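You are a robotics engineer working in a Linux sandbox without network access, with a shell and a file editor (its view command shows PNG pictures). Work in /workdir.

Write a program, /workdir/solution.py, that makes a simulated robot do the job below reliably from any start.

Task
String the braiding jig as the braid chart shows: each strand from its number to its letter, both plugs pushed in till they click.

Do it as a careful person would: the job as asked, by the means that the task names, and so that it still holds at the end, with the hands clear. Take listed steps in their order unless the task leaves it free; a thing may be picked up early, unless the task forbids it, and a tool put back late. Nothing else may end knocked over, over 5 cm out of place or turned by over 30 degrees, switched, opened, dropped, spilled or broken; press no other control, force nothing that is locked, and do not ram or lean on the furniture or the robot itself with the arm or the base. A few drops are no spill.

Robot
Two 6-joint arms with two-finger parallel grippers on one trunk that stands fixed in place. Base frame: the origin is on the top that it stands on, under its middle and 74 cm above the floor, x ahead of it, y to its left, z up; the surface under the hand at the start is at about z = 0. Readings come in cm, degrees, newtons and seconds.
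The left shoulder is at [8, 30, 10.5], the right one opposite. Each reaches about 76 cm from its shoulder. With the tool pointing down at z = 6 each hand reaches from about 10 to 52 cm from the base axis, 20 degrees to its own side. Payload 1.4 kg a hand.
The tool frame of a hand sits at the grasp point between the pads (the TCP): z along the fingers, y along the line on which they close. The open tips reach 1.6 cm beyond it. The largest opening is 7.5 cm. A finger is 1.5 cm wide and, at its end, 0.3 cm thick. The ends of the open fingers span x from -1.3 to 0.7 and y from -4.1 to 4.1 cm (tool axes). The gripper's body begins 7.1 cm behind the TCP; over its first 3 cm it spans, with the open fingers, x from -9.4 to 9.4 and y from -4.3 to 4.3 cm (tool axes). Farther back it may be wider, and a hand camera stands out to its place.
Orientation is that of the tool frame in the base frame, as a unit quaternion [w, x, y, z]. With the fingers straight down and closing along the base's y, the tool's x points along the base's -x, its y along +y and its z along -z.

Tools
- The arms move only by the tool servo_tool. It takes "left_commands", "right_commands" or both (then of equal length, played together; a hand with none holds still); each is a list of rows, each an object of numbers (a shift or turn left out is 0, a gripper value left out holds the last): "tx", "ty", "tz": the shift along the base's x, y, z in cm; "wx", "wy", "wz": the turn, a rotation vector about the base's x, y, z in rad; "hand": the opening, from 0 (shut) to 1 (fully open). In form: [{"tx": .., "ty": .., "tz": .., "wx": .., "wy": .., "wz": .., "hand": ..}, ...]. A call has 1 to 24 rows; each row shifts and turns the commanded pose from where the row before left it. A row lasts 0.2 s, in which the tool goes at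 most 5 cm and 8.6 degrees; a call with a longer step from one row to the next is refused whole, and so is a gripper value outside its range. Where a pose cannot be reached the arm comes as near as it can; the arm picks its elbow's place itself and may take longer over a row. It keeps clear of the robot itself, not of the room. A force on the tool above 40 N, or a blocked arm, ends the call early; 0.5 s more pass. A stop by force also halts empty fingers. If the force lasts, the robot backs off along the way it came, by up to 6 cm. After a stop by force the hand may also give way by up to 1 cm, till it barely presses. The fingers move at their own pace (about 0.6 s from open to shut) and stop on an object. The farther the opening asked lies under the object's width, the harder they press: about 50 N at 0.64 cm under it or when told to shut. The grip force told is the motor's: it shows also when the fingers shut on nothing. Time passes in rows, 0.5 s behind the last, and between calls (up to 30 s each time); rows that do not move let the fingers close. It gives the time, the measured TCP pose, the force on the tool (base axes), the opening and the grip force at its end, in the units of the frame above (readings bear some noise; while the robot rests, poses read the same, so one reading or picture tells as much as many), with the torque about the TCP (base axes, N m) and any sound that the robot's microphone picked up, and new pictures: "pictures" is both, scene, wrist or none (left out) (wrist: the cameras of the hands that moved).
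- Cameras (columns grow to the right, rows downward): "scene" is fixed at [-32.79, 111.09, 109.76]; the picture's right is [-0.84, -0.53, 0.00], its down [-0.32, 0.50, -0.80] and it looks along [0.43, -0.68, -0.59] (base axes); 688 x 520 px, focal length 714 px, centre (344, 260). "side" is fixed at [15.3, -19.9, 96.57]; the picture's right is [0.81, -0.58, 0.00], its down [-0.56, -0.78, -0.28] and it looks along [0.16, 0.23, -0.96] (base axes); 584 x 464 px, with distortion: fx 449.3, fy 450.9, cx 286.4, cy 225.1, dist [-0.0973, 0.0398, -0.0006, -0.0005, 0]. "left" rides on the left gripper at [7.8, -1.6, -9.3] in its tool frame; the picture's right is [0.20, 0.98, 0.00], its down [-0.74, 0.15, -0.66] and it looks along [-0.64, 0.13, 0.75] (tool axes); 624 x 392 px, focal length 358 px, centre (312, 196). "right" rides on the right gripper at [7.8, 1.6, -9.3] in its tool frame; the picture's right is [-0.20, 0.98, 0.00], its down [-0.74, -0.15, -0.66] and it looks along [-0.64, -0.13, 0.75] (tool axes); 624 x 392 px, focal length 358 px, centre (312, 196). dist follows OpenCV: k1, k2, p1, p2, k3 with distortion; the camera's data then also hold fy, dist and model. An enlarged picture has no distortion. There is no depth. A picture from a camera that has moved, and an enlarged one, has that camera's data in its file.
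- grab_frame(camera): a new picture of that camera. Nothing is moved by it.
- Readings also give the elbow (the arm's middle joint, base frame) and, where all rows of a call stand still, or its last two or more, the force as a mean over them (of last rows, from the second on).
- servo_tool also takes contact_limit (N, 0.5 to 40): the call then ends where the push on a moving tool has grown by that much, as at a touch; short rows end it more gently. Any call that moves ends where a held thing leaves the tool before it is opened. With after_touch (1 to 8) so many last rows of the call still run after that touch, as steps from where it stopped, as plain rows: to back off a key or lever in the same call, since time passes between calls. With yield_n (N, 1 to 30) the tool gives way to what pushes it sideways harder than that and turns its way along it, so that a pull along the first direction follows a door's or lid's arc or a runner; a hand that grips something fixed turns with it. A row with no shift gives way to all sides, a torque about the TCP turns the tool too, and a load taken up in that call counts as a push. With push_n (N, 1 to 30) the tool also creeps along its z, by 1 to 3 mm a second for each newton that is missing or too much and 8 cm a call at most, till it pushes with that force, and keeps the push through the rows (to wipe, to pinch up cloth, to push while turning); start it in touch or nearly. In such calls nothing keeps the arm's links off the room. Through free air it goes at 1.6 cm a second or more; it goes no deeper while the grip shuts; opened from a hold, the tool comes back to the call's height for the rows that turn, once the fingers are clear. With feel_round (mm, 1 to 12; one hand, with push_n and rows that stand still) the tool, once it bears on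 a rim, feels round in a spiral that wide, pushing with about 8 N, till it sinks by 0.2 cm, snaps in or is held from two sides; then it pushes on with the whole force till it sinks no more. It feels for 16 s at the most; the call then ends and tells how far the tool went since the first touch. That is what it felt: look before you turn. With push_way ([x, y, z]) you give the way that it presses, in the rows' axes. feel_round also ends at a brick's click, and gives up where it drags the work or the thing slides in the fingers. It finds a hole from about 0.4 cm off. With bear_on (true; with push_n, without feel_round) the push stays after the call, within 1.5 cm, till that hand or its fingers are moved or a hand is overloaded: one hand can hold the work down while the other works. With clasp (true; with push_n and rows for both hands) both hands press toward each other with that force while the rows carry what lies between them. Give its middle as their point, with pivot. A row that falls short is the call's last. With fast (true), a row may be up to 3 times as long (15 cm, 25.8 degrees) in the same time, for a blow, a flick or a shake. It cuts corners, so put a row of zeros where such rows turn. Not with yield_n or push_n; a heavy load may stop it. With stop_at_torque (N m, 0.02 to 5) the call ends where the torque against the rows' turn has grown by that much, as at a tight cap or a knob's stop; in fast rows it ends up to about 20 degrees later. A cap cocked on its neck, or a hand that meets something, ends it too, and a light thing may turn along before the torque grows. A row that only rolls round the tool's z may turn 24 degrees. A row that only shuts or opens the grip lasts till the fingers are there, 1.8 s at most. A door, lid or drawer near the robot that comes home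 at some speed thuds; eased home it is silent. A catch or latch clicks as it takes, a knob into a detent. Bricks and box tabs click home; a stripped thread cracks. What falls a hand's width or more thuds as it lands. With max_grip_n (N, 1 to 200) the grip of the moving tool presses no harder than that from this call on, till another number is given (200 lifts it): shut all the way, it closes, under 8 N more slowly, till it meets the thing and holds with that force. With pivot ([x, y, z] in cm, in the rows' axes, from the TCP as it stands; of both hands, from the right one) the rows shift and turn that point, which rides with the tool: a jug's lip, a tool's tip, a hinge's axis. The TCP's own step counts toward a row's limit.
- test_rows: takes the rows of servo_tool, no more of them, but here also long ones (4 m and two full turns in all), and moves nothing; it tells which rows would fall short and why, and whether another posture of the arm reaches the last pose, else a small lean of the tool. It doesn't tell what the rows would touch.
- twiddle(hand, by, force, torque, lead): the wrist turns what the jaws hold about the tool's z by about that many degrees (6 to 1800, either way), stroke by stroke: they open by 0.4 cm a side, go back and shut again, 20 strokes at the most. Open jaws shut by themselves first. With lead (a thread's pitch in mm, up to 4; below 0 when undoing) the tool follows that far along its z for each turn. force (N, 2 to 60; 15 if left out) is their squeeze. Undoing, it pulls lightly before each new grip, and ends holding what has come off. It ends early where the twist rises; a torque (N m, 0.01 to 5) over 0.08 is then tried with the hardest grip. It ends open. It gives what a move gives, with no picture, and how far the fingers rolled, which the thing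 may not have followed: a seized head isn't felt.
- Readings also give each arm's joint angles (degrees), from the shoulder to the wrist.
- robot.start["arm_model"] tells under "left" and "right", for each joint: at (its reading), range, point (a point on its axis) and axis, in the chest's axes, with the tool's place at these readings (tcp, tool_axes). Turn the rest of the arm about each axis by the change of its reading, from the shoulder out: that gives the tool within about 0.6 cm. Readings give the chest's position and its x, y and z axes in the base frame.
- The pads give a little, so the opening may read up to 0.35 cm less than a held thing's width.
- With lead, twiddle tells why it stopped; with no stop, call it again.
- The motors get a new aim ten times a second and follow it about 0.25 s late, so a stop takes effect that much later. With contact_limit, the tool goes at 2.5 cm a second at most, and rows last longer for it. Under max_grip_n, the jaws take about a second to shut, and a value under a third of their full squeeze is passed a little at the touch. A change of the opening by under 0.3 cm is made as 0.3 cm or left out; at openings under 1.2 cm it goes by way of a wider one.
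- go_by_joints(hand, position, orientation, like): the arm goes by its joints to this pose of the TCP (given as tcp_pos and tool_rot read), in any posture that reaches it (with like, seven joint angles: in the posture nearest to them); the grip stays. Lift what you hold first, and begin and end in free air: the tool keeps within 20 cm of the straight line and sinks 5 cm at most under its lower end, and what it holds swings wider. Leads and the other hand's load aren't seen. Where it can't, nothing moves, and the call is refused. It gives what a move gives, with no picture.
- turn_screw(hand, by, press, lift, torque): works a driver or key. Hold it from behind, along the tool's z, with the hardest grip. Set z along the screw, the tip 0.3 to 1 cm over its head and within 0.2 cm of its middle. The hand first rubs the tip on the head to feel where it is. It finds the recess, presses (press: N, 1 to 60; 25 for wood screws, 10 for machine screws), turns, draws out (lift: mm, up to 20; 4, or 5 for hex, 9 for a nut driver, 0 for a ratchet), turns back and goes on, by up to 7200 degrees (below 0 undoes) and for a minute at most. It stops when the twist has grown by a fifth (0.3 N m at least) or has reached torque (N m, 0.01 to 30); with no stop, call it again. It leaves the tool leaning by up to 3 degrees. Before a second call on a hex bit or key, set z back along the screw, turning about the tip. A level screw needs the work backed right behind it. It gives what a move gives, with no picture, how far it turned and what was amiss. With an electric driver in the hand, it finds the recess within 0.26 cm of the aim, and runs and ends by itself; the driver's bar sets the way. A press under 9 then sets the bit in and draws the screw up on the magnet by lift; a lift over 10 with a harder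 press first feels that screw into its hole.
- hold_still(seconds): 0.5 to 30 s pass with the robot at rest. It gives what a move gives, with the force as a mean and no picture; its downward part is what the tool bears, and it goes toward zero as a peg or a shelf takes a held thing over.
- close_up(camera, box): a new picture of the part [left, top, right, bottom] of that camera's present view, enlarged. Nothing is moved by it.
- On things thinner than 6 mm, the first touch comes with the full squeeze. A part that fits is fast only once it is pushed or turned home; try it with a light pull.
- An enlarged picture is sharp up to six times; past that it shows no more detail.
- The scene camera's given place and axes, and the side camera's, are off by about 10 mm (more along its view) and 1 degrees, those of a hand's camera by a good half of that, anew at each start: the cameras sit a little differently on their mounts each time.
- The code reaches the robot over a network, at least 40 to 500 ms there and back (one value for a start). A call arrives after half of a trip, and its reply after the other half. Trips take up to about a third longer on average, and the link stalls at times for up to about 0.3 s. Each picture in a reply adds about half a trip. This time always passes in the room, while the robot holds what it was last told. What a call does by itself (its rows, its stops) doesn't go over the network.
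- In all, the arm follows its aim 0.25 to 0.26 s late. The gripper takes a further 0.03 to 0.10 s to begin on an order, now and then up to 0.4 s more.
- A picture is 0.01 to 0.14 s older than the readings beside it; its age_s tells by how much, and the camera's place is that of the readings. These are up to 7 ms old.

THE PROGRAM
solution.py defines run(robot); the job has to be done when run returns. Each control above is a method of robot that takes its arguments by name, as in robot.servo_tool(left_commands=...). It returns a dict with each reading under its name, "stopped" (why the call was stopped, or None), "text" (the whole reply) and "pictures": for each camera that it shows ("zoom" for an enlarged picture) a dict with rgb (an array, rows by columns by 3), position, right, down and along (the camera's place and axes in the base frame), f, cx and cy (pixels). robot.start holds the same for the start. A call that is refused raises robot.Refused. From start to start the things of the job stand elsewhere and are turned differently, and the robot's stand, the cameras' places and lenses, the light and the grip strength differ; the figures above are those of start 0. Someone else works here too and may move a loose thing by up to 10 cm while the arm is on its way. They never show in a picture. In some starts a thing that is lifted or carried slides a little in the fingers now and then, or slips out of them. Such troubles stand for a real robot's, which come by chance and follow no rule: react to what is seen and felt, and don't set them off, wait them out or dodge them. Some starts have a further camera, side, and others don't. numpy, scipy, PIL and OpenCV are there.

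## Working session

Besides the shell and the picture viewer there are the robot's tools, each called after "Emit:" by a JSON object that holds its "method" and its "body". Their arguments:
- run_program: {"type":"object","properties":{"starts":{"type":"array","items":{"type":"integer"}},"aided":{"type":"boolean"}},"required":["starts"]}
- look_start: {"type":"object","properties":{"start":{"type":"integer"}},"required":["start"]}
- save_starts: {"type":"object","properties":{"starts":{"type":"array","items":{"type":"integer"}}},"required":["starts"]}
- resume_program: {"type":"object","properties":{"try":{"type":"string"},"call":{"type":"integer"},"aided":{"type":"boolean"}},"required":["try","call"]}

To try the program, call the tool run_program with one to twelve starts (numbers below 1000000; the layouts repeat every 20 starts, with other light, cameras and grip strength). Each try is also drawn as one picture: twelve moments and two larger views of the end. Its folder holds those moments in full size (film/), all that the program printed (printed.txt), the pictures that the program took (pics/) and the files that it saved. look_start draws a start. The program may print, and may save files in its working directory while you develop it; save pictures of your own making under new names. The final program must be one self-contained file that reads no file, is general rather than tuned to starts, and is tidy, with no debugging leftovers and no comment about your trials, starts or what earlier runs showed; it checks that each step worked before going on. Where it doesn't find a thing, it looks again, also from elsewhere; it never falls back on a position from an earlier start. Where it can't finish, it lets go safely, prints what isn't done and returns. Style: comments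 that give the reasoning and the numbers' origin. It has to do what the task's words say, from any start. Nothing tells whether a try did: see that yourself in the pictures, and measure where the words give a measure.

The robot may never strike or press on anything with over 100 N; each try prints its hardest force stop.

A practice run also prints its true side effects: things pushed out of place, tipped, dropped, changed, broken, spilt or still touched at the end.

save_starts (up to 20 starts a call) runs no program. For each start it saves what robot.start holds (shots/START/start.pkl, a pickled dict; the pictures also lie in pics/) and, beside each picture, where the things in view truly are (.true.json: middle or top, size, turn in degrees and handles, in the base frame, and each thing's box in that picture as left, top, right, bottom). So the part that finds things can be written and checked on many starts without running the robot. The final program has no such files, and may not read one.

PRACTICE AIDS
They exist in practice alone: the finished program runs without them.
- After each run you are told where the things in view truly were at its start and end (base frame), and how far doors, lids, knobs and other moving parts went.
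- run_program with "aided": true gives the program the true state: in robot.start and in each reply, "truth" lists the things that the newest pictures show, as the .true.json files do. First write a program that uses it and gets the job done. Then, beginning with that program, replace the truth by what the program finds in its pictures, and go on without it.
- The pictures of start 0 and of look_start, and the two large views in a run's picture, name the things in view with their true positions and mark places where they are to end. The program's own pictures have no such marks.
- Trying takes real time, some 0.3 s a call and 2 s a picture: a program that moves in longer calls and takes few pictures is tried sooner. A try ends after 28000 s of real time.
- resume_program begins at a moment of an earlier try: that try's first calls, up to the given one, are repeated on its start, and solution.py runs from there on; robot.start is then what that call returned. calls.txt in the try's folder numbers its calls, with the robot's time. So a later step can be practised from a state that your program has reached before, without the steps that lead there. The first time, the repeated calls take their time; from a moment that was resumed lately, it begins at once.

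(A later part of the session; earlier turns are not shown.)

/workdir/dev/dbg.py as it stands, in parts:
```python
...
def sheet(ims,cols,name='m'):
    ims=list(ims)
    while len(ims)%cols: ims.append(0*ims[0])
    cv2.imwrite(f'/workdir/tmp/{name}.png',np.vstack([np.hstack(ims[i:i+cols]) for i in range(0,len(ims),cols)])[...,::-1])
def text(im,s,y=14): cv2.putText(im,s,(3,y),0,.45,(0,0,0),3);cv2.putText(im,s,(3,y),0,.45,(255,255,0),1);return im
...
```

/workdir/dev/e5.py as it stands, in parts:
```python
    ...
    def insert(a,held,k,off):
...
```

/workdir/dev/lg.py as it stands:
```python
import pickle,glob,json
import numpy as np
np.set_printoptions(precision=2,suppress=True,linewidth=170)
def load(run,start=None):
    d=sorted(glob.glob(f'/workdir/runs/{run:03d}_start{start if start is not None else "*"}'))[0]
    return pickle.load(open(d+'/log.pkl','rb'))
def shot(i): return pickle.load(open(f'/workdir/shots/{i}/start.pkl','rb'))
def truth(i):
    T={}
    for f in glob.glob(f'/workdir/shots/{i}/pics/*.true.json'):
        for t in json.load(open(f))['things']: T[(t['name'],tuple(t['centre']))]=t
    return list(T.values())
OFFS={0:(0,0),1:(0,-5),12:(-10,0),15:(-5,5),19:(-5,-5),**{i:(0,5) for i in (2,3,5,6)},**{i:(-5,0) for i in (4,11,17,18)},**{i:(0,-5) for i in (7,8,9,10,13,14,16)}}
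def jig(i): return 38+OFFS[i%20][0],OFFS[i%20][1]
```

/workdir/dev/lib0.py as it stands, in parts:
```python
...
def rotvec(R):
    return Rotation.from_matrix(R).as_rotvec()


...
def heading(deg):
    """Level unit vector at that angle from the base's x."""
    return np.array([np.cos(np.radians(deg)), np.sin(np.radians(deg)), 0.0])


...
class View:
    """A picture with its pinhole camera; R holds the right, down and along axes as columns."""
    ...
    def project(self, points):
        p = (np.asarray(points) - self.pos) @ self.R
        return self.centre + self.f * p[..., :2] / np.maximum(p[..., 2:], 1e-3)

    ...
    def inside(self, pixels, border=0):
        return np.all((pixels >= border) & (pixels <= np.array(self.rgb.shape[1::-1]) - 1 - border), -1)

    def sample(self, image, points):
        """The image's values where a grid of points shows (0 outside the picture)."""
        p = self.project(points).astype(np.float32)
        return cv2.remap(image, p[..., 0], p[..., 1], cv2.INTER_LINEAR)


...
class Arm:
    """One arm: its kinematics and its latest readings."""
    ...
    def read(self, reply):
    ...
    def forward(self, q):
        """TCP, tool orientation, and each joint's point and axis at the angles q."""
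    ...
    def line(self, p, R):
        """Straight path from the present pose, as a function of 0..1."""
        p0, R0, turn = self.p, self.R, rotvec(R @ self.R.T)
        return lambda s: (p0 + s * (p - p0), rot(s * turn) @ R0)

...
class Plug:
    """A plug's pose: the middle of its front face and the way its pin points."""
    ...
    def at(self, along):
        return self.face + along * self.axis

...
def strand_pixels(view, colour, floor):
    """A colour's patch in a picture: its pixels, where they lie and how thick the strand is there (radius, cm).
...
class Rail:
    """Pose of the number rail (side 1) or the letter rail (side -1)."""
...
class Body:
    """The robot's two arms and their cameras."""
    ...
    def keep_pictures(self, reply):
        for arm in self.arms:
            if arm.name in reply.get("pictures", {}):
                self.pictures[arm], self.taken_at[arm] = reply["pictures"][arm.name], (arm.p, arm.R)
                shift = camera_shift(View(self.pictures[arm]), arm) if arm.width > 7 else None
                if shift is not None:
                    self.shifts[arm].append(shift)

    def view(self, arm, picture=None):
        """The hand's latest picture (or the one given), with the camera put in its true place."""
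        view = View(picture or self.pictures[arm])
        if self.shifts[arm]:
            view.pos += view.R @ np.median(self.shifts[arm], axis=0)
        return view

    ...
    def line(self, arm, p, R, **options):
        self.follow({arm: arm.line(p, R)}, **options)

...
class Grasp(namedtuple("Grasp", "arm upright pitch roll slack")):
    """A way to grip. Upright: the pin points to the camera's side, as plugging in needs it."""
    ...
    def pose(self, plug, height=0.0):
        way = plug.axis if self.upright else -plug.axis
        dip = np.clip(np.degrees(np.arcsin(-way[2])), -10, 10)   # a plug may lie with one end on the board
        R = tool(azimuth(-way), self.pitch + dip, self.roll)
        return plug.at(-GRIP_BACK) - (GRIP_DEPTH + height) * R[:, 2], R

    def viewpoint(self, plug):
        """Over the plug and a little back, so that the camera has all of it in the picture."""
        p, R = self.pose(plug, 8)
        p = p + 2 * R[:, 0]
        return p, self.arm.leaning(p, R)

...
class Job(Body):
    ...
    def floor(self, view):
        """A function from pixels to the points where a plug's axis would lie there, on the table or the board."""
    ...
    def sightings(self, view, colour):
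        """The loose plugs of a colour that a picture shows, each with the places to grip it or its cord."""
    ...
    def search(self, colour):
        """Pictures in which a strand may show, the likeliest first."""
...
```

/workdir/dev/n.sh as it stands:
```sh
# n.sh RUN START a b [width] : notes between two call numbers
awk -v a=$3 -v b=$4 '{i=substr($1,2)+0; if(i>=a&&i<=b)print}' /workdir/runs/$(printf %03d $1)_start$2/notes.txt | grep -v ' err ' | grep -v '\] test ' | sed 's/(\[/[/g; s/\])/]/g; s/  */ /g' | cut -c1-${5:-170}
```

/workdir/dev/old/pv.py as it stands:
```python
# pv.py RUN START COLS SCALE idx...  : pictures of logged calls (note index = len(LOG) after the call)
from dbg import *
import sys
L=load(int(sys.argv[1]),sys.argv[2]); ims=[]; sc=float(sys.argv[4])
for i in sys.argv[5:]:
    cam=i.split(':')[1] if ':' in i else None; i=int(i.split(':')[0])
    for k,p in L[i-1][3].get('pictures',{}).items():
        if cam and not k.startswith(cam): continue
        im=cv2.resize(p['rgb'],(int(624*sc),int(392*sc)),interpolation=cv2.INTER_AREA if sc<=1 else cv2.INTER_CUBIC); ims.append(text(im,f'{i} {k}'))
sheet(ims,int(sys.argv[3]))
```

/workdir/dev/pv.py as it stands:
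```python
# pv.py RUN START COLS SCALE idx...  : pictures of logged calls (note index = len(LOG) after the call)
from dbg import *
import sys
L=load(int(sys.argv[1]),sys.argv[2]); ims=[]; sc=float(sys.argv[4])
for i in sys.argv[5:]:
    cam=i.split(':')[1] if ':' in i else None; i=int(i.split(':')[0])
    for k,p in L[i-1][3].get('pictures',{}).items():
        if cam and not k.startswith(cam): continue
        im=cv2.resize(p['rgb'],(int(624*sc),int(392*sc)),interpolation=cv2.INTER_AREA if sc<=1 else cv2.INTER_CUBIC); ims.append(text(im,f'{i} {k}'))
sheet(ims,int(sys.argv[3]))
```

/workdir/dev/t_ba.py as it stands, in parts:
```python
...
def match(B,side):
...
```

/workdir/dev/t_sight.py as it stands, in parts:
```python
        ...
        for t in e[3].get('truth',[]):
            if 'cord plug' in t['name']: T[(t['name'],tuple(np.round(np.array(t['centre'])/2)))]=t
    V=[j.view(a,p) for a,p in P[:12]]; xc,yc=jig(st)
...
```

View /workdir/runs/019_start8/film.png

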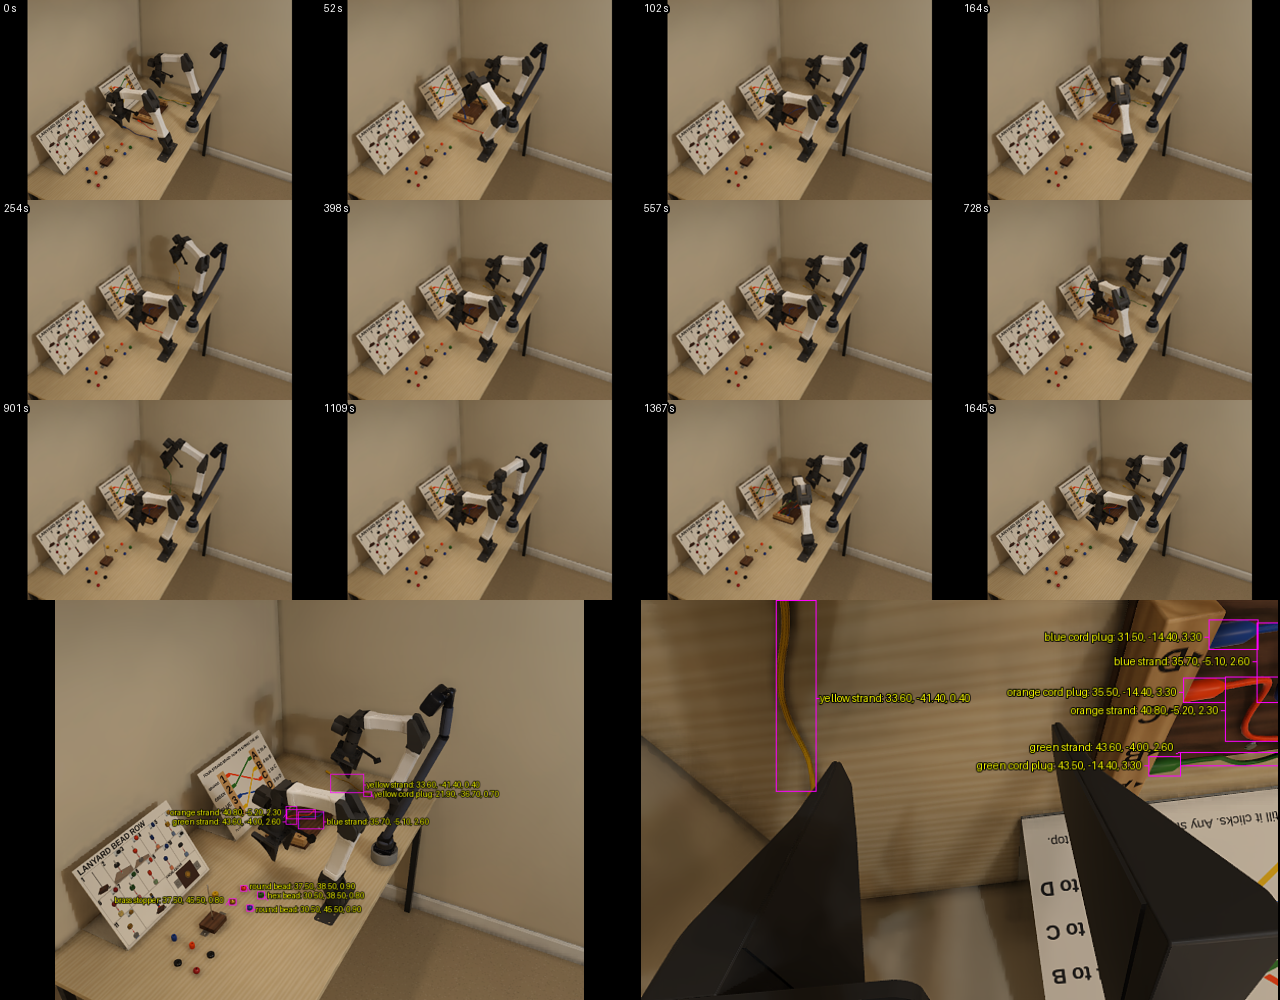

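```bash
cd /workdir/dev; cat > t_wall.py <<'E'
from dbg import *
import sys
ims=[]
for run,st in [(19,8),(19,3),(19,12)]:
    L=load(run,st); xc,yc=jig(st)
    P=[e[3]['pictures']['right'] for e in L if 'right' in e[3].get('pictures',{})]
    # top view of the table plane from the pictures looking most to the right/far
    x,y=np.meshgrid(np.arange(75,-10,-.2),np.arange(yc-10,yc-60,-.2),indexing='ij')
    G=np.stack([x,y,0*x],-1)
    best=sorted(P,key=lambda p:-View(p).inside(View(p).project(G[:,150:])).mean()*(np.array(p['along'])[2]<-0.3))[:1]+[P[0]]
    for p in best:
        v=View(p); im=v.sample(v.rgb,G).copy()
        im[((G-v.pos)@v.R[:,2])<1]=0
        for r in (30,40,50): cv2.line(im,(int((r-10)*5),0),(int((r-10)*5),425),(255,255,255),1)
        for X in (0,20,40,60): cv2.line(im,(0,(75-X)*5),(10,(75-X)*5),(255,255,255),1)
        ims.append(text(im,f'{st}'))
sheet(ims,6)
E
python t_wall.py; python - <<'E'
import sys; sys.path.insert(0,'/workdir/dev')
from lg import *
L=load(19,8)
for i in (146,147,148,150,151,152):
    o=L[i-1][3]; print(i,L[i-1][1],o.get('right_tcp_pos'),o.get('right_tool_rot'),o.get('right_elbow'),o.get('right_ft_force'))
E
```

```text
146 servo_tool [25.82, -37.38, 29.19] [0.301, 0.164, 0.938, -0.059] [-1.89, -27.11, 34.8] [-0.4, 0.1, 0.1]
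147 servo_tool [44.06, -44.9, 13.21] [0.073, 0.168, 0.981, 0.057] [22.39, -37.38, 31.53] [-0.2, 0.2, -1.6]
148 test_rows None None None None
150 servo_tool [26.1, -37.43, 29.29] [0.305, 0.166, 0.936, -0.06] [-1.81, -27.21, 34.81] [0.2, -0.1, 0.8]
151 servo_tool [44.52, -44.55, 12.66] [0.071, 0.16, 0.982, 0.069] [22.91, -37.51, 31.11] [-1.2, 0.1, 0.3]
152 servo_tool [44.71, -44.63, 12.66] [0.074, 0.16, 0.982, 0.069] [22.91, -37.51, 31.11] [-0.6, 1.1, 0.1]
```

View /workdir/tmp/m.png

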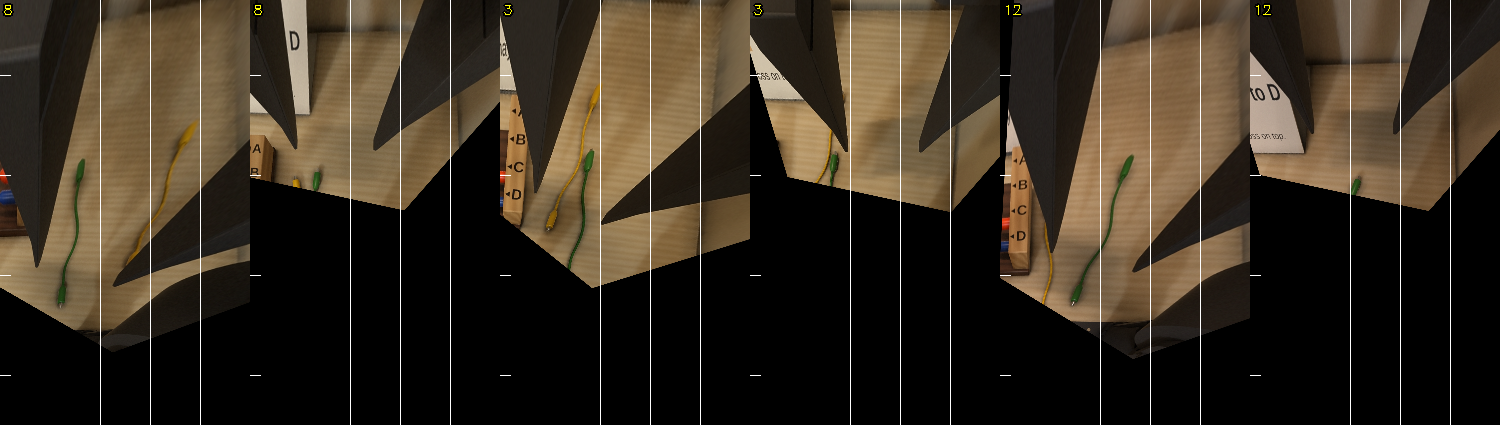

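```bash
cd /workdir/dev; python - <<'E'
from dbg import *
L=load(19,8)
print([L[i-1][3].get('clock') for i in (145,146,147,150,151,152)])
print(L[146][3]['text'][:1500])
a=Arm(L[0][3],'right')
for i in (146,147):
    a.read(L[i-1][3]); print(np.degrees(a.q)); print(a.forward(a.q)[2])
rows=L[146][2]['right_commands']; print(len(rows)); print(np.array([list(r.values())[:6] for r in rows]).cumsum(0)[[0,5,10,15,20,-1]])
im=cv2.imread('/workdir/runs/019_start8/film/04_254s.png'); print(im.shape)
im2=cv2.imread('/workdir/runs/019_start8/film/08_901s.png')
cv2.imwrite('/workdir/tmp/m.png',np.hstack([im,im2]))
E
```

```text
[242.7, 245.7, 251.0, 256.4, 262.0, 263.0]
clock: 251.0
left_tcp_pos: [26.66, 29.8, 14.87]
left_tool_rot: [0.079, 0.003, 0.997, -0.016]
left_ft_force: [-0.7, 0.9, -0.4]
left_torque: [0.01, 0.02, 0.0]
left_gripper_width: 7.5
left_grip_force: 0.2
left_joint angles: [-0.9, -12.8, 0.0, 109.6, 74.1, 88.0, -1.0]
left_elbow: [2.21, 29.9, 36.21]
right_tcp_pos: [44.06, -44.9, 13.21]
right_tool_rot: [0.073, 0.168, 0.981, 0.057]
right_ft_force: [-0.2, 0.2, -1.6]
right_torque: [-0.01, -0.01, 0.0]
right_gripper_width: 1.17
right_grip_force: 56.5
right_joint angles: [-24.3, 37.3, 0.0, 52.9, 83.4, 81.5, -4.5]
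right_elbow: [22.39, -37.38, 31.53]
right joints allow a turn about the tool's z of: [120.0, -110.0]
the right forearm leant on something, up to 15 N
chest position: [-0.01, -0.0, 10.5]
chest axes: [[1.0, 0.0, 0.0], [0.0, 1.0, 0.0], [0.0, 0.0, 1.0]]
stops so far: 1
stopped in row 24 (right hand): the arm was blocked; the commanded pose is now the measured one
[-19.9 -23.2  86.1  81.3  90.6  -0.3]
[[  5.99 -30.     6.41]
 [  7.87 -30.68  10.5 ]
 [ -1.91 -27.14  34.76]
 [ 16.03 -33.63  51.27]
 [ 23.11 -36.2   47.58]
 [ 22.03 -35.84  42.4 ]]
[-24.3  37.3  52.9  83.4  81.5  -4.5]
[[  5.99 -30.     6.41]
 [  7.81 -30.82  10.5 ]
 [ 22.39 -37.4   31.5 ]
 [ 44.75 -47.49  37.42]
 [ 49.07 -49.46  30.5 ]
 [ 46.06 -47.52  26.59]]
24
[[  0.04  -0.13  -0.4    0.01   0.02  -0.  ]
 [  5.11  -1.91  -1.86   0.07   0.12   0.01]
 [ 10.02  -3.82  -4.73   0.14   0.21   0.03]
 [ 14.43  -5.74  -8.98   0.21   0.3    0.04]
 [ 18.03  -7.5  -14.51   0.28   0.38   0.05]
 [ 19.69  -8.4  -18.36   0.33   0.43   0.05]]
(400, 640, 3)
```

View /workdir/tmp/m.png

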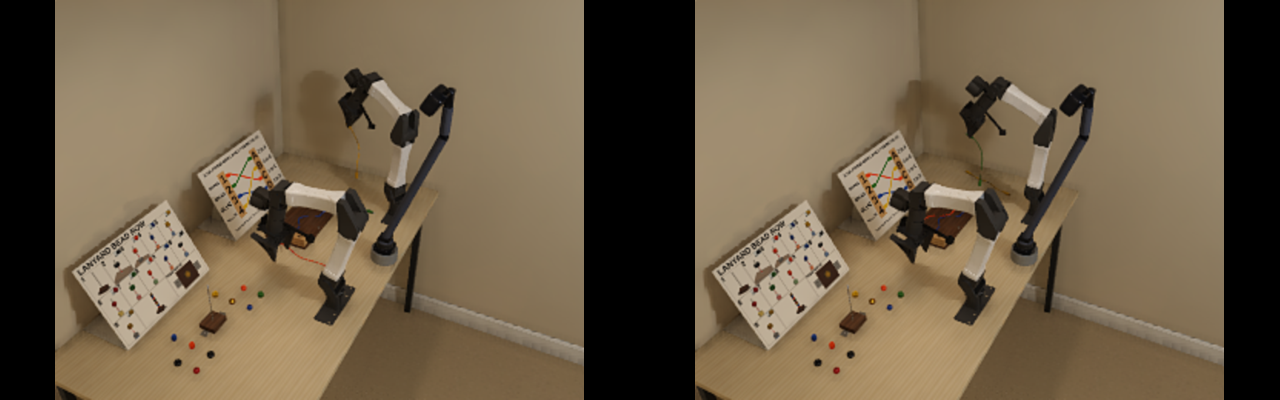

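```bash
cd /workdir/dev; python pv.py 19 8 3 0.7 42 43 49 55 62 68; sh n.sh 19 8 38 49; sh n.sh 19 3 100 130;  sh n.sh 19 3 180 430 130 | grep -v -e push -e ' rail ' -e ' gap ' -e hover -e ' held '
```

```text
[38] push 16 [0.25 1.82 0.25] [ 0.85 -0.21 0.44] [1.86, -15.07, -0.7] snap
[48] == blue 143 right True 0 0 4 [-9.16 -7.17 1.95] -116 3.2 
[49] cord None
[49] SETBACK the blue cord is no longer under the hand
[105] rail (6, [37.97, 15.9 , 3.83], [ 0.41, -3.01, 0.4 ])
[108] held 0.97 [ 1.58 -0.01 1.01] [ 1. -0. 0.02] 1.58 0.97
[109] rail (6, [37.7 , 15.77, 3.83], [ 0.34, -3.04, 0.33])
[110] gap 0.1 [-0.01 -0.17 -0.01]
[111] push 6 [-0.19 0.96 0.03] [ 0.04 -0.16 -0.32] [-0.22, -7.58, 0.01] None
[112] push 12 [-0.3 1.25 0.02] [ 0.52 0.17 -0.26] [-0.47, -12.96, -0.76] None
[113] push 16 [-0.31 1.78 0.02] [0.85 0.41 0.36] [1.09, -16.07, -0.07] snap
[120] == blue 169 right True 0 0 10 [-4.86 -6.03 1.95] -129 0.6 
[121] cord ([33.14, 0.7 , 1.95], [-0.72, -0.69, -0. ])
[122] cord ([32.94, 0.9 , 1.95], [-0.71, -0.71, -0. ])
[124] touch True [1.31 0.03 1.39] [1. 0. 0.01] [-0.24 0.03 1.38] [-0.4 -0.7 -0.4]
[125] touch True [1.38 0.03 1.27] [ 1. -0. 0.] [-0.17 0.03 1.26] [ 0. -0.8 -0.2]
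[126] width 0.24
[129] NB lay blue [-14.04 2.07 0.65] -145
[195] == yellow 52 left True 0 18 0 [-9.83 9.62 0.1 ] 146 0.5 
[196] look []
[196] NB gone yellow
[202] == yellow 89 left True -12 10 0 [-9.58 9.8 -0.03] 131 0.6 
[203] look []
[203] NB gone yellow
[209] == yellow 123 left True 0 0 0 [-9.97 8.17 1.28] 132 1.2 
[210] look []
[210] NB gone yellow
[214] == yellow 150 right True -12 10 0 [-9.56 9.84 -0.01] 132 0.6 
[215] look [([-1.6 , -0.65, -0.03], 18)]
[218] == yellow 151 left True 0 0 4 [-8.39 7.58 1.95] 147 0.6 
[219] cord ([30.27, 11.78, 1.95], [-0.89, 0.46, -0. ])
[220] cord ([30.3 , 11.83, 1.95], [-0.89, 0.45, -0. ])
[222] touch True [1.41 0.1 0.99] [ 1. -0. -0.] [-0.14 0.1 0.99] [-1. 0.4 0.8]
[223] touch True [1.48 0.04 0.97] [ 1. 0. -0.] [-0.07 0.04 0.98] [-0.5 -0.6 1. ]
[224] width 0.27
[227] NB lay yellow [-14.35 2.79 0.65] 140
[234] == yellow 18 left True 0 0 0 [-17.42 5.35 0.65] 140 3.0 
[235] look []
[235] NB gone yellow
[241] == yellow 74 left True 0 10 0 [-15.41 4.12 0.15] 138 2.8 
[242] look []
[242] NB gone yellow
[247] == yellow 122 right True 0 0 0 [-15.47 4.23 0.15] 138 2.6 
[248] look [([-0.46, -1.03, -0.2 ], 0)]
[249] == yellow 121 right True 0 0 0 [-15.93 3.2 -0.05] 138 2.9 
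[254] touch False [ 1.55 -0.01 1.34] [ 0.98 -0.01 0.2 ] [ 0.03 -0. 1.03] [-0.8 -1.4 0.8]
[255] width 1.17
[258] NB lay yellow [-17.42 5.35 0.65] 140
[265] == yellow 122 right False 0 0 0 [-17.42 5.35 0.65] 140 4.8 
[267] look [([ 0.07, -0.87, -0.31], -7)]
[268] == yellow 121 right False 0 0 0 [-17.35 4.48 0.34] 133 5.2 
[273] touch False [-1.28 -0.04 1.28] [-0.99 -0.01 0.14] [ 0.26 -0.02 1.07] [0.3 3.6 0.3]
[274] width 1.17
[277] NB lay yellow [-17.42 5.35 0.65] 140
[285] == yellow 123 left True 0 -10 0 [-17.42 5.35 0.65] 140 2.5 
[286] look []
[286] NB gone yellow
[291] == yellow 149 right False 0 0 4 [-12.87 2.64 0.65] 167 1.7 
[292] cord None
[292] SETBACK the yellow cord is no longer under the hand
[299] == yellow 150 left True 0 0 7 [-9.96 1.79 1.64] 161 3.1 
[300] cord None
[300] SETBACK the yellow cord is no longer under the hand
[303] == green 8 right True 0 0 0 [-20.9 -23.87 0.54] 172 6.7 
[305] look [([0.14, 0.13, 0.04], -1), ([27.65, -4.42, 0.13], -182)]
[306] == green 8 right True 0 0 0 [-20.76 -23.74 0.58] 171 6.6 
[311] touch True [1.61 0.1 1.07] [ 1. -0. -0.] [0.06 0.11 1.07] [-0.5 -0.1 -0.3]
[312] width 1.17
[337] == green 127 left True 0 0 0 [-10.18 3.76 0.07] 170 1.8 {'yellow'}
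[338] look []
[338] NB gone green
[344] == green 72 left True 0 10 0 [-10.15 3.83 0.05] 168 2.7 
[345] look []
[345] NB gone green
[350] == green 122 right True 0 0 0 [-10.24 3.74 0.09] 173 1.7 
[351] look []
[351] NB gone green
[357] == green 123 right False 0 0 0 [-10.15 3.78 0.04] 168 3.4 
[358] look [([-2.21, -0.61, 0.09], 5)]
[361] == green 148 left True 0 0 5.5 [-7.32 2.56 1.95] 178 2.1 
[362] cord ([31.67, 7.33, 1.95], [-1. , 0.03, -0. ])
[363] cord ([31.68, 7.43, 1.95], [-1. , 0.01, -0. ])
[365] touch True [1.54 0.04 0.95] [1. 0. 0.] [-0.01 0.03 0.95] [0.6 0. 0.5]
[366] touch True [ 1.57 -0.04 0.97] [1. 0. 0.] [ 0.02 -0.05 0.97] [-0.2 0.4 0.7]
[367] width 0.27
[370] NB lay green [-8.69 2.26 0.65] 138
[377] == green 24 left True 0 0 0 [-12.75 5.96 0.65] 138 0.7 
[378] look []
[378] NB gone green
[385] == green 144 left True 0 10 0 [-11.88 1.2 0.01] 151 0.6 {'yellow'}
[386] look [([ 1.26, -0.22, 0.6 ], 4)]
[387] == green 256 left True 0 0 4 [-7.01 -0.68 1.95] 164 2.0 {'yellow'}
[389] cord ([32.07, 4.9 , 1.95], [-0.98, 0.2 , -0. ])
[390] cord ([32.05, 4.79, 1.95], [-0.98, 0.2 , -0. ])
[392] touch True [1.58 0.26 1.47] [ 1. -0. -0.] [0.03 0.26 1.48] [-0.3 0. 1.3]
[393] touch True [1.47 0.19 1.55] [ 1. -0. -0.] [-0.08 0.2 1.55] [0.1 1. 0.5]
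[394] width 0.6
[394] SETBACK the fingers did not close on the green strand alone
[399] == green 23 left True 0 0 0 [-12.52 1.52 0.02] 153 0.9 
[400] look []
[400] NB gone green
[406] == green 155 left False 0 0 8.5 [-4.63 0.38 1.95] -158 2.8 
[407] cord None
[407] SETBACK the green cord is no longer under the hand
[411] == green 164 right True 15 0 7 [-6.15 0.4 1.95] -174 3.6 
[412] cord ([32.61, 4.96, 1.95], [-0.98, 0.22, -0. ])
[413] cord ([32.55, 4.78, 1.95], [-0.96, 0.29, -0. ])
[415] touch True [1.4 0.06 1.33] [ 0.97 0.01 -0.26] [-0.1 0.04 1.73] [-0.8 -0.2 0.4]
[416] touch True [1.42 0.03 1.33] [ 0.97 0.01 -0.26] [-0.08 0.02 1.73] [-1.5 1.1 1.4]
[417] width 0.63
[417] SETBACK the fingers did not close on the green strand alone
[423] == green 76 left True 0 10 0 [-12.75 1.48 0.05] 152 1.1 
[424] look []
[424] NB gone green
[428] == green 121 right False 0 0 0 [-12.6 1.49 0.07] 153 1.6 
[429] look [([-0.85, 1.52, -0. ], -7)]
[430] == green 152 right True 0 0 5.5 [-9.3 0.29 1.95] 160 2.2 
```

View /workdir/tmp/m.png

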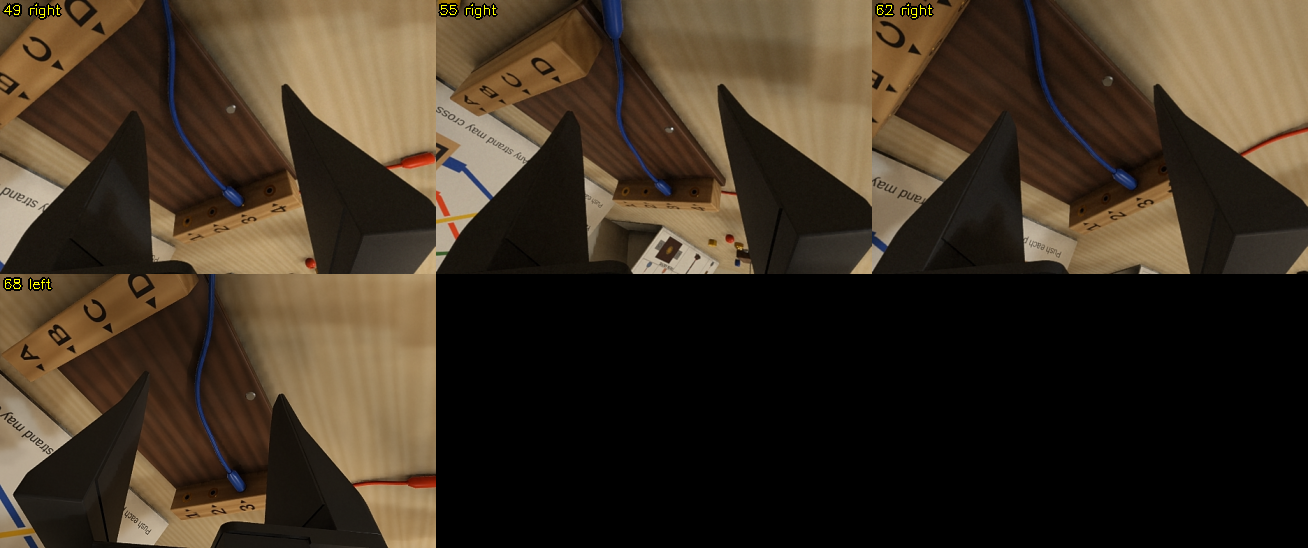

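```bash
cd /workdir/dev; python - <<'E'
from dbg import *
import re
for st in (8,3,14,12):
    L=load(19,st); N=open(f'/workdir/runs/019_start{st}/notes.txt').read().split('\n')
    j=Body.__new__(Body)
    arms={n:Arm(L[0][3],n) for n in ('left','right')}
    R=[np.array(re.search(r'\[(.*)\]',l[6:])[1].split(),float) for l in N if re.search(r'rail (left|right)',l)]
    mid=np.mean(R,0)*[1,1,0]
    k=0
    for l in N:
        m=re.match(r'\[(\d+)\] == (\w+) (\d+) (\w+) (\w+) (\S+) (\S+) (\S+) \[(.*)\] (\S+)',l)
        if not m: continue
        i=int(m[1]); a=arms[m[4]]; g=Grasp(a,m[5]=='True',*map(float,m.group(6,7,8))); plug=Plug(np.array(m[9].split(),float)+mid,heading(float(m[10])))
        p,Rv=g.viewpoint(plug); R0=g.pose(plug)[1]; lean=np.degrees(np.linalg.norm(rotvec(Rv@R0.T)))
        for e in L[i:i+6]:
            if a.name in e[3].get('pictures',{}):
                v=View(e[3]['pictures'][a.name]); 
                if lean>1: print(st,i,m[2],m[4],m.group(5,6,7,8),p,'lean',round(lean),v.project([plug.at(.9),plug.at(-4)]).round().astype(int).tolist())
                break
        k+=1
        if k>22: break
E
```

```text
8 67 blue left ('True', '0', '0', '7') [29.28 -9.69 10.9 ] lean 5 [[331, 80], [311, 156]]
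3 120 blue right ('True', '0', '0', '10') [32.75 -1.23 10.9 ] lean 5 [[305, 64], [322, 139]]
```

```bash
cd /workdir/dev; cat > t_look.py <<'E'
# t_look.py RUN START idx... : the picture after the choice at idx, with the chosen plug drawn
from dbg import *
import re,sys
ims=[]
for arg in sys.argv[1:]:
    run,st,*idx=map(int,arg.split(':'))
    L=load(run,st); N=open(f'/workdir/runs/{run:03d}_start{st}/notes.txt').read().split('\n')
    R=[np.array(re.search(r'\[(.*)\]',l[6:])[1].split(),float) for l in N if re.search(r'rail (left|right)',l)]
    mid=np.mean(R,0)*[1,1,0]
    for l in N:
        m=re.match(r'\[(\d+)\] == (\w+) (\d+) (\w+) (\w+) (\S+) (\S+) (\S+) \[(.*)\] (\S+)',l)
        if not m or int(m[1]) not in idx: continue
        i=int(m[1]); plug=Plug(np.array(m[9].split(),float)+mid,heading(float(m[10])))
        for e in L[i:i+6]:
            if m[4] in e[3].get('pictures',{}):
                v=View(e[3]['pictures'][m[4]]); im=v.rgb.copy()
                a,b=v.project([plug.at(.9),plug.at(-3.3)]).round().astype(int).tolist(); cv2.arrowedLine(im,b,a,(255,0,255),1)
                ims.append(text(cv2.resize(im,None,fx=.7,fy=.7,interpolation=cv2.INTER_AREA),f'{st} {i} {m[2]} {m[4]} {m[5]} {m[6]} {m[7]} {m[8]}')); break
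sheet(ims,3)
E
python t_look.py 19:8:48:54:61 19:3:195:234:337:377:291:399
```

```text
(no output)
```

View /workdir/tmp/m.png

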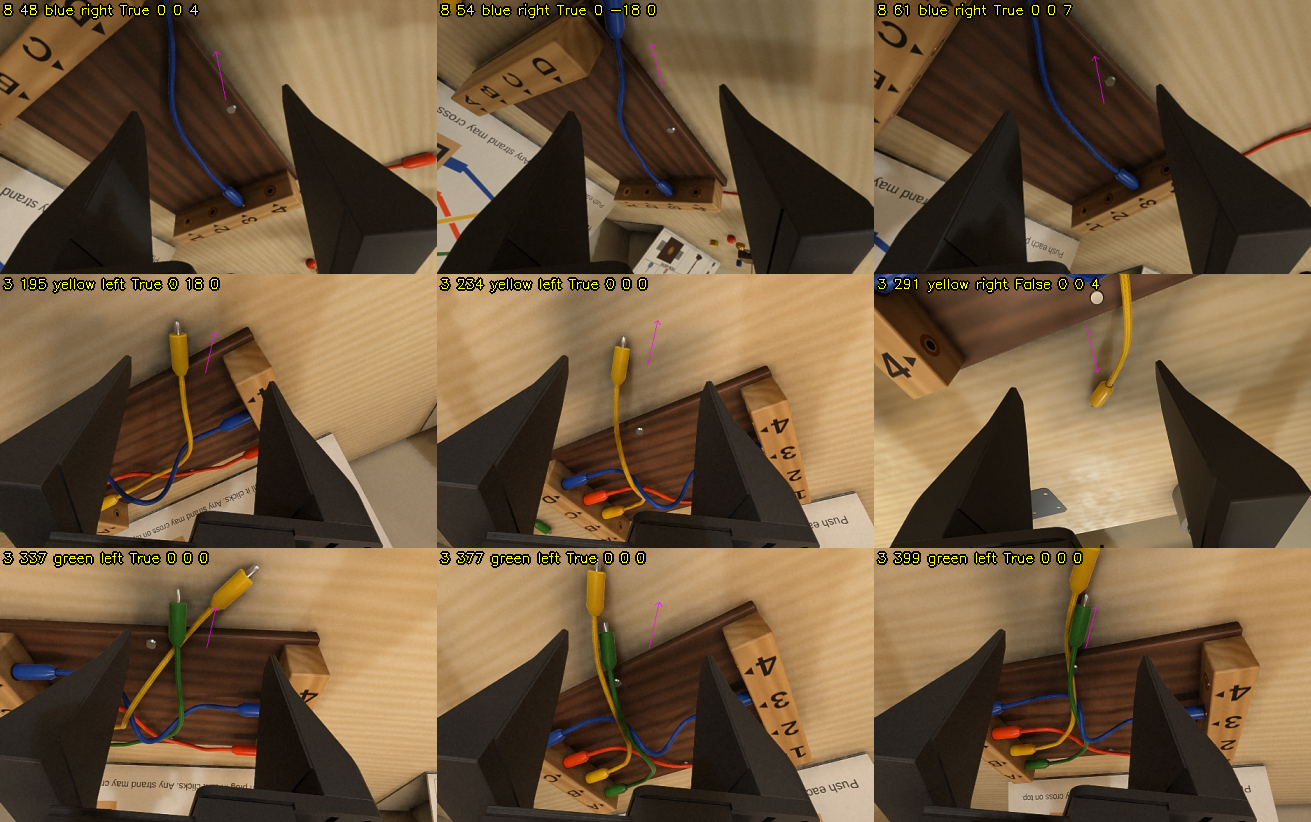

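```bash
cd /workdir/dev; cat > rp.py <<'E'
# replay a logged run up to a call: gives a Job whose arms, pictures, shifts and rails are as they were
from dbg import *
import re
class Fake:
    def __init__(s,st): s.start=st
    def test_rows(s,**k): return {'text':'ok'}
def replay(run,st,upto):
    L=load(run,st); N=open(f'/workdir/runs/{run:03d}_start{st}/notes.txt').read().split('\n')
    j=Job(Fake(L[0][3])); j.park=lambda arm:None
    j.chart={c:dict(zip(j.arms,k)) for c,k in dict(orange=(0,2),green=(1,0),blue=(2,3),yellow=(3,1)).items()}
    R=[np.array(re.search(r'\[(.*)\]',l[6:])[1].split(),float) for l in N if re.search(r'rail (left|right)',l)]
    j.rails={a:Rail(a.side,r) for a,r in zip(j.arms,R)}
    k=1
    for u in upto:
        while k<u:
            e=L[k]; k+=1
            if e[1]=='servo_tool':
                for a in j.arms: a.read(e[3])
                if k<14 or k>u-3: j.keep_pictures(e[3])
        yield j,L[u-1]
E
python - <<'E'
from rp import *
import lib0
of=lib0.fit_plug
def fp(view,colour,guess,**k):
    p,s=of(view,colour,guess,**k); print('    fit',guess.face,guess.axis,'->',p.face,p.axis,round(s,2),round(p.axis@guess.axis,2)); return p,s
lib0.fit_plug=fp
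for (j,e),c in zip(replay(19,3,[196,235,338,378,400]),['yellow','yellow','green','green','green']):
    a=j.arms[0]; v=j.view(a); print(c,np.median(j.shifts[a],0),[(t['centre'],t['tilt']) for t in e[3]['truth'] if t['name']==c+' cord plug'])
    pix,pts,rad=strand_pixels(v,c,j.floor(v)); print('  ',len(rad),np.isnan(rad).sum(),np.nanmax(rad))
    print('  ',[(s.plug.face,s.plug.axis) for s in j.sightings(v,c)])
E
```

```text
yellow [ 1.01  0.61 -0.28] [([39.5, -4.3, 3.3], 92), ([26.7, 13.9, 1.0], 70)]
   3266 247 0.8579289603190897
    fit [27.13 13.26  0.65] [-0.89  0.45 -0.  ] -> [26.77 13.42  0.33] [-0.73  0.43 -0.53] 1.0 0.85
   []
yellow [ 1.01  0.61 -0.28] [([39.4, -4.3, 3.4], 88), ([21.7, 8.2, 1.0], 69)]
   2852 419 0.7129581846818533
    fit [21.75  7.69  0.65] [-0.76  0.65 -0.  ] -> [21.88  7.57 -0.4 ] [-0.61  0.49 -0.63] 1.0 0.78
    fit [43.27 -8.22  1.95] [-0.29 -0.96 -0.  ] -> [39.9  -6.46  4.45] [ 0.1  -0.99 -0.06] 1.0 0.92
   []
green [ 1.01  0.61 -0.28] [([43.5, -4.4, 3.3], 90), ([26.8, 8.0, 1.6], 68)]
   2521 52 0.7114017252791933
    fit [27.11  7.12  0.81] [-1.    0.07 -0.  ] -> [26.73  7.15  0.67] [-0.75 -0.02 -0.66] 1.0 0.74
   []
green [ 1.01  0.61 -0.28] [([43.4, -4.4, 3.3], 89), ([25.8, 7.3, 1.2], 59)]
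   2606 429 0.6753431898461765
    fit [25.96  6.64  0.65] [-0.85  0.52 -0.  ] -> [25.74  6.71  0.39] [-0.57  0.14 -0.81] 1.0 0.55
   []
green [ 1.01  0.61 -0.28] [([43.4, -4.4, 3.3], 89), ([25.1, 7.6, 1.0], 68)]
   2606 524 0.6555478897194204
    fit [25.26  6.87  0.65] [-0.89  0.46 -0.  ] -> [24.94  7.02  0.24] [-0.62  0.37 -0.69] 1.0 0.72
   []
```

```bash
cd /workdir/dev; sh n.sh 19 0 180 250 150; echo; sh n.sh 19 12 912 1085 150 | grep -v -e hover; grep -h inspect ../runs/019_start*/notes.txt | cut -c1-80 | awk 'NR%3==0'
```

```text
[180] push 12 [-0.03 -1.02 0.07] [ 0.31 -0.31 0.22] [-2.12, 11.54, -2.44] None
[181] push 16 [-0.04 -1.57 0.11] [-0.48 0.69 -0.83] [-1.56, 13.2, -3.69] snap
[186] == green 93 right True 0 18 0 [ -8.08 -15.54 0.55] 157 0.2 
[187] look [([-0.12, 0.45, -0.03], 0), ([ 24.6 , -10.24, 0.19], -180)]
[188] == green 153 right False 0 0 5.5 [ 11.61 -23.42 0.65] -32 1.8 
[190] cord ([ 47.83, -22.72, 0.65], [ 0.83, -0.56, 0. ])
[191] cord ([ 47.81, -22.75, 0.65], [ 0.83, -0.56, 0. ])
[193] touch True [-1.75 -0.03 1.03] [-1. -0. -0.] [-0.2 -0.03 1.03] [-1.6 -0.3 -0.3]
[194] touch True [-1.64 0.04 0.97] [-1. -0. -0.] [-0.09 0.04 0.97] [ 0. 0.6 -0.1]
[195] width 0.29
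[198] NB lay green [ 7.55 -30.53 0.65] 0
[207] == green 9 right True 0 0 0 [-13.95 -30.53 0.65] -180 12.6 
[208] look [([ 0.11, -1.89, -0.27], 11), ([25.91, 0.51, 0.01], 182)]
[209] == green 10 right True 0 0 0 [-13.84 -32.42 0.38] -169 12.7 
[211] hover 3.2 0.97 [1.25 0.34 4.5 ] [ 0.98 0.08 -0.18] [ 24.45 -31.79 0.24]
[213] hover 1.8 0.88 [ 1.46 -0.19 2.07] [ 1. -0.02 0.01] [ 24.18 -31.76 0.67]
[214] touch False [ 1.6 -0.07 0.94] [ 1. -0. 0.] [ 0.05 -0.07 0.94] [-1.1 0. 4.3]
[215] width 1.18
[216] held 0.98 [ 1.53 -0.03 0.99] [ 1. -0.01 0.02] 1.53 0.97
[223] rail None
[226] held 0.7 [1.01 0.01 1.13] [ 0.87 -0.12 0.48] 1.16 0.57
[227] rail None
[228] gap 0.1 [-0.07 0.29 -0.07]
[229] push 6 [ 0.34 -0.89 -0.13] [-0.47 -1.4 0.35] [1.14, 9.9, 1.32] None
[230] push 12 [ 0.48 -1. -0.14] [ 0.25 -1.43 -0.64] [-7.06, 8.11, -0.05] None
[231] push 16 [ 0.55 -1.08 -0.18] [ 0.62 -0.64 -1.11] [-10.48, 9.38, 0.28] None
[232] push 19 [ 0.55 -1.13 -0.19] [ 0.62 -0.64 -1.11] [-10.13, 13.38, 1.26] None
[233] push 22 [ 0.59 -1.18 -0.2 ] [ 0.43 -0.62 -1.06] [-12.98, 13.57, 1.83] None
[235] push -1 [ 0.4 1.96 -0.03] [ 0.66 -1.52 0.26] [-2.95, -3.57, 1.99] None
[237] >> ['right hand out of reach, approached as far as the arm can: row 2 (row 2: joint 4 at its end (1 is at the shoulder); short by 0.5 cm and 2.0
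[238] >> ['right hand out of reach, approached as far as the arm can: row 2 (row 2: joint 4 at its end (1 is at the shoulder); short by 0.4 cm and 2.0
[239] held 0.93 [1.52 0.08 0.89] [ 1. 0. -0.01] 1.53 0.91
[240] rail (2, [ 38.32, -10.76, 3.48], [-2.01, 0.24, 2.74])
[241] gap 0.1 [-0.09 0.2 -0.04]
[242] push 6 [-0.05 -0.92 0.02] [-0.35 -0.49 0.28] [0.72, 7.9, -0.14] None
[243] push 12 [-0.05 -1.34 0.03] [-0.72 -0.1 -0.09] [-1.16, 12.0, -1.69] None
[244] push 16 [-0.06 -1.88 0.03] [-0.82 0.38 -0.68] [-0.35, 15.84, -1.91] snap

[912] push 12 [-0.15 1.14 0.05] [ 0.41 0.1 -0.03] [-0.02, -13.03, 0.81] None
[913] push 16 [-0.19 1.65 0.04] [0.95 0.36 0.2 ] [1.36, -16.68, 0.82] snap
[920] == orange 129 right True 0 -18 0 [-10.7 -6.35 0.21] -163 0.0 
[923] look [([ 1.42, 0.15, -0.01], 8)]
[924] == orange 27 right True 0 0 0 [-9.28 -6.2 0.2 ] -156 0.6 
[926] SETBACK the orange plug is no longer under the hand
[930] == orange 79 right True 0 -10 0 [-10.59 -6.19 0.1 ] -171 0.9 
[933] look [([0.6 , 0.04, 0.13], 14)]
[934] == orange 75 right True 0 -10 0 [-9.99 -6.15 0.23] -157 1.3 
[939] touch False [1.62 0.12 0.88] [1. 0.04 0.03] [0.07 0.06 0.83] [-0.3 -0.5 0.4]
[940] width 1.18
[941] held 1.0 [1.53 0.01 0.87] [ 1. -0. 0.05] 1.53 0.8
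[944] rail (8, [ 28.59, -12.35, 3.47], [-4.27, -0.02, -2.16])
[947] held 1.0 [1.42 0. 0.86] [1. 0. 0.06] 1.42 0.77
[948] rail (7, [ 28.6 , -11.94, 3.69], [-4.14, -0.53, -2.08])
[949] gap 0.1 [-0.11 -0.02 -0.04]
[950] push 6 [ 0.2 -0.65 0.17] [ 0.71 -1.05 0.17] [0.64, 7.92, -0.94] None
[951] push 12 [ 0.34 -1.03 0.28] [ 0.19 -0.83 -0.24] [0.24, 9.93, -2.07] None
[952] push 16 [ 0.41 -1.21 0.38] [-0.78 -0. -0.26] [0.88, 12.61, -3.2] None
[953] push 19 [ 0.47 -1.71 0.45] [-1.38 0.43 -0.04] [2.74, 18.36, -2.92] snap
[960] == green 11 right True 0 -10 0 [-14.78 -22.8 0.51] 157 4.2 
[962] SETBACK the right hand did not get there: stopped in row 6 (right hand): the arm was blocked (arm near the robot's body); the commanded pose is 
[971] == green 17 right True -12 -10 0 [-14.78 -22.8 0.51] 157 4.4 
[973] look [([-0.03, -0.56, -0.13], 7), ([24.95, -9.91, 0.14], -177)]
[991] == green 116 right False 0 0 0 [ 8.96 -32.31 0.61] -22 7.0 
[992] look [([1.08, 1.45, 0.07], 1)]
[1000] == green 17 right True -12 -10 0 [-14.81 -23.35 0.38] 164 4.5 
[1003] >> ["right hand out of reach, approached as far as the arm can: row 4 (row 4: the arm would meet the robot's body; short by 0.3 cm and 0.0 degr
[1003] look [([0.23, 0.06, 0.21], -4), ([25.71, -9.69, 0.31], -184)]
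[1011] == green 17 right True -12 -10 0 [-14.58 -23.3 0.59] 160 5.0 
[1012] >> ["right hand out of reach, approached as far as the arm can: row 1 (row 1: the arm would meet the robot's body; short by 0.4 cm and 1.0 degr
[1012] SETBACK the right hand did not get there: out of reach
[1016] == green 116 right False 0 0 0 [ 9.12 -32.14 0.63] -22 6.8 
[1017] look [([0.95, 1.31, 0.02], 1)]
[1018] == green 116 right False 0 0 0 [ 10.07 -30.83 0.66] -22 5.6 
[1023] touch True [-1.63 0.09 1.59] [-1. -0.01 0. ] [-0.08 0.1 1.58] [ 0.3 -0.7 -0.3]
[1024] touch True [-1.64 0.1 1.57] [-1. -0.01 0. ] [-0.09 0.12 1.57] [-0.3 -0.5 0.8]
[1025] width 1.18
[1028] NB lay green [ 23.12 -29.29 0.65] 0
[1038] == green 9 right True 0 0 0 [ -3.88 -29.29 0.65] -180 11.3 
[1039] look [([-1.44, -2.38, -0.18], 7), ([22.34, -1.17, -0.03], 182)]
[1041] == green 14 right True 0 10 0 [ -5.32 -31.66 0.47] -173 14.2 
[1042] look [([-0.34, 0.92, 0.26], -4)]
[1043] == green 9 right True 0 0 0 [ -5.66 -30.75 0.73] -178 12.3 
[1048] touch False [1.59 0.13 0.98] [ 1. 0. -0.] [0.04 0.12 0.99] [1. 0. 5.2]
[1049] width 1.15
[1050] held 0.98 [ 1.43 -0.03 1.01] [ 1. -0.01 0.04] 1.43 0.95
[1057] rail (7, [ 28.41, -12.11, 3.45], [-3.58, 0.31, -2.29])
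[1060] held 0.82 [ 1. -0.01 1.21] [ 0.87 -0.09 0.48] 1.15 0.66
[1061] rail None
[1062] gap 0.1 [0.12 0.81 0.29]
[1063] push 6 [ 0.15 -0.21 -0.02] [ 1.81 -1.73 0.53] [-1.69, 13.37, 4.48] None
[1064] push 12 [ 0.33 -0.23 0.03] [ 0.85 -1. 0.05] [-5.77, 12.78, 5.59] None
[1065] push 16 [ 0.57 -0.42 0.09] [ 0.09 -0.75 -0.55] [-7.61, 15.08, 8.3] None
[1066] push 19 [ 0.61 -0.44 0.1 ] [ 0.04 -0.51 -0.62] [-8.86, 16.33, 8.59] None
[1067] push 22 [ 0.6 -0.46 0.09] [ 0.06 -0.55 -0.77] [-8.97, 19.87, 10.23] None
[1069] push -1 [-0.13 0.49 0.22] [-3.67 1.51 0.07] [-1.57, -2.98, 3.19] None
[1070] push -4 [-0.06 1.12 -0.2 ] [ 0.33 -0.39 -0.1 ] [0.69, 0.1, 4.62] None
[1071] push -8 [ 0.01 2.28 -0.32] [ 2.63 -1.04 0.62] [-0.77, -2.46, 5.55] None
[1075] held 0.95 [1.26 0.01 0.95] [ 1. -0.01 0.05] 1.26 0.9
[1076] rail (4, [ 28.18, -11.49, 3.6 ], [-3.71, 0.96, -2.03])
[1077] gap 0.1 [-0.89 -0.05 -0.81]
[1078] push 6 [ 0.14 -0.46 0.05] [ 0.6 -0.64 0.43] [0.55, 9.9, 0.66] None
[1079] push 12 [ 0.25 -0.64 0.14] [ 0.37 -0.9 0.17] [-1.05, 13.55, -0.63] None
[1080] push 16 [ 0.28 -0.76 0.19] [ 0.2 -0.02 -0.3 ] [-1.27, 15.9, -1.39] None
[1081] push 19 [ 0.34 -0.86 0.25] [-0.05 -0.1 -0.33] [-0.46, 19.16, -0.97] None
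[1082] push 22 [ 0.4 -0.95 0.25] [-0.3 -0.18 -0.27] [0.41, 22.96, -0.7] None
[1084] push -1 [ 0.1 1.37 -0.1 ] [-1.37 -0.06 -0.22] [-1.27, -2.23, -0.6] None
[1085] push -4 [ 0.48 2.82 -0.38] [ 2.18 -0.78 0.09] [0.18, -0.25, -0.33] None
[277] inspect yellow 0.81 [-0.04 -0.71 -0.87] 1.0
[279] inspect orange 0.83 [ 0.6   1.37 -2.69] 1.0
[243] inspect yellow 0.86 [ 0.01 -0.74 -0.91] 1.0
[243] inspect blue 0.83 [-0.37 -0.11  1.78] 1.0
[245] inspect green 0.71 [-0.4  -0.03  0.53] 1.0
[1882] inspect green 0.66 [-0.65  0.46  1.68] 1.0
[1884] inspect green 0.64 [-0.76 -0.3   1.16] 1.0
[1478] inspect orange 0.79 [-0.32 -0.02  0.5 ] 1.0
[1480] inspect orange 0.86 [-0.39  0.01  1.59] 1.0
[512] inspect yellow 0.51 [ 0.04 -0.55 -0.42] 0.51
[514] inspect blue 0.71 [0.04 0.33 1.2 ] 0.98
[514] inspect orange 0.87 [-0.26  0.18  1.29] 1.0
[664] inspect blue 0.83 [-0.41 -0.04  1.87] 1.0
[666] inspect blue 0.81 [-0.07 -0.01  1.27] 1.0
```

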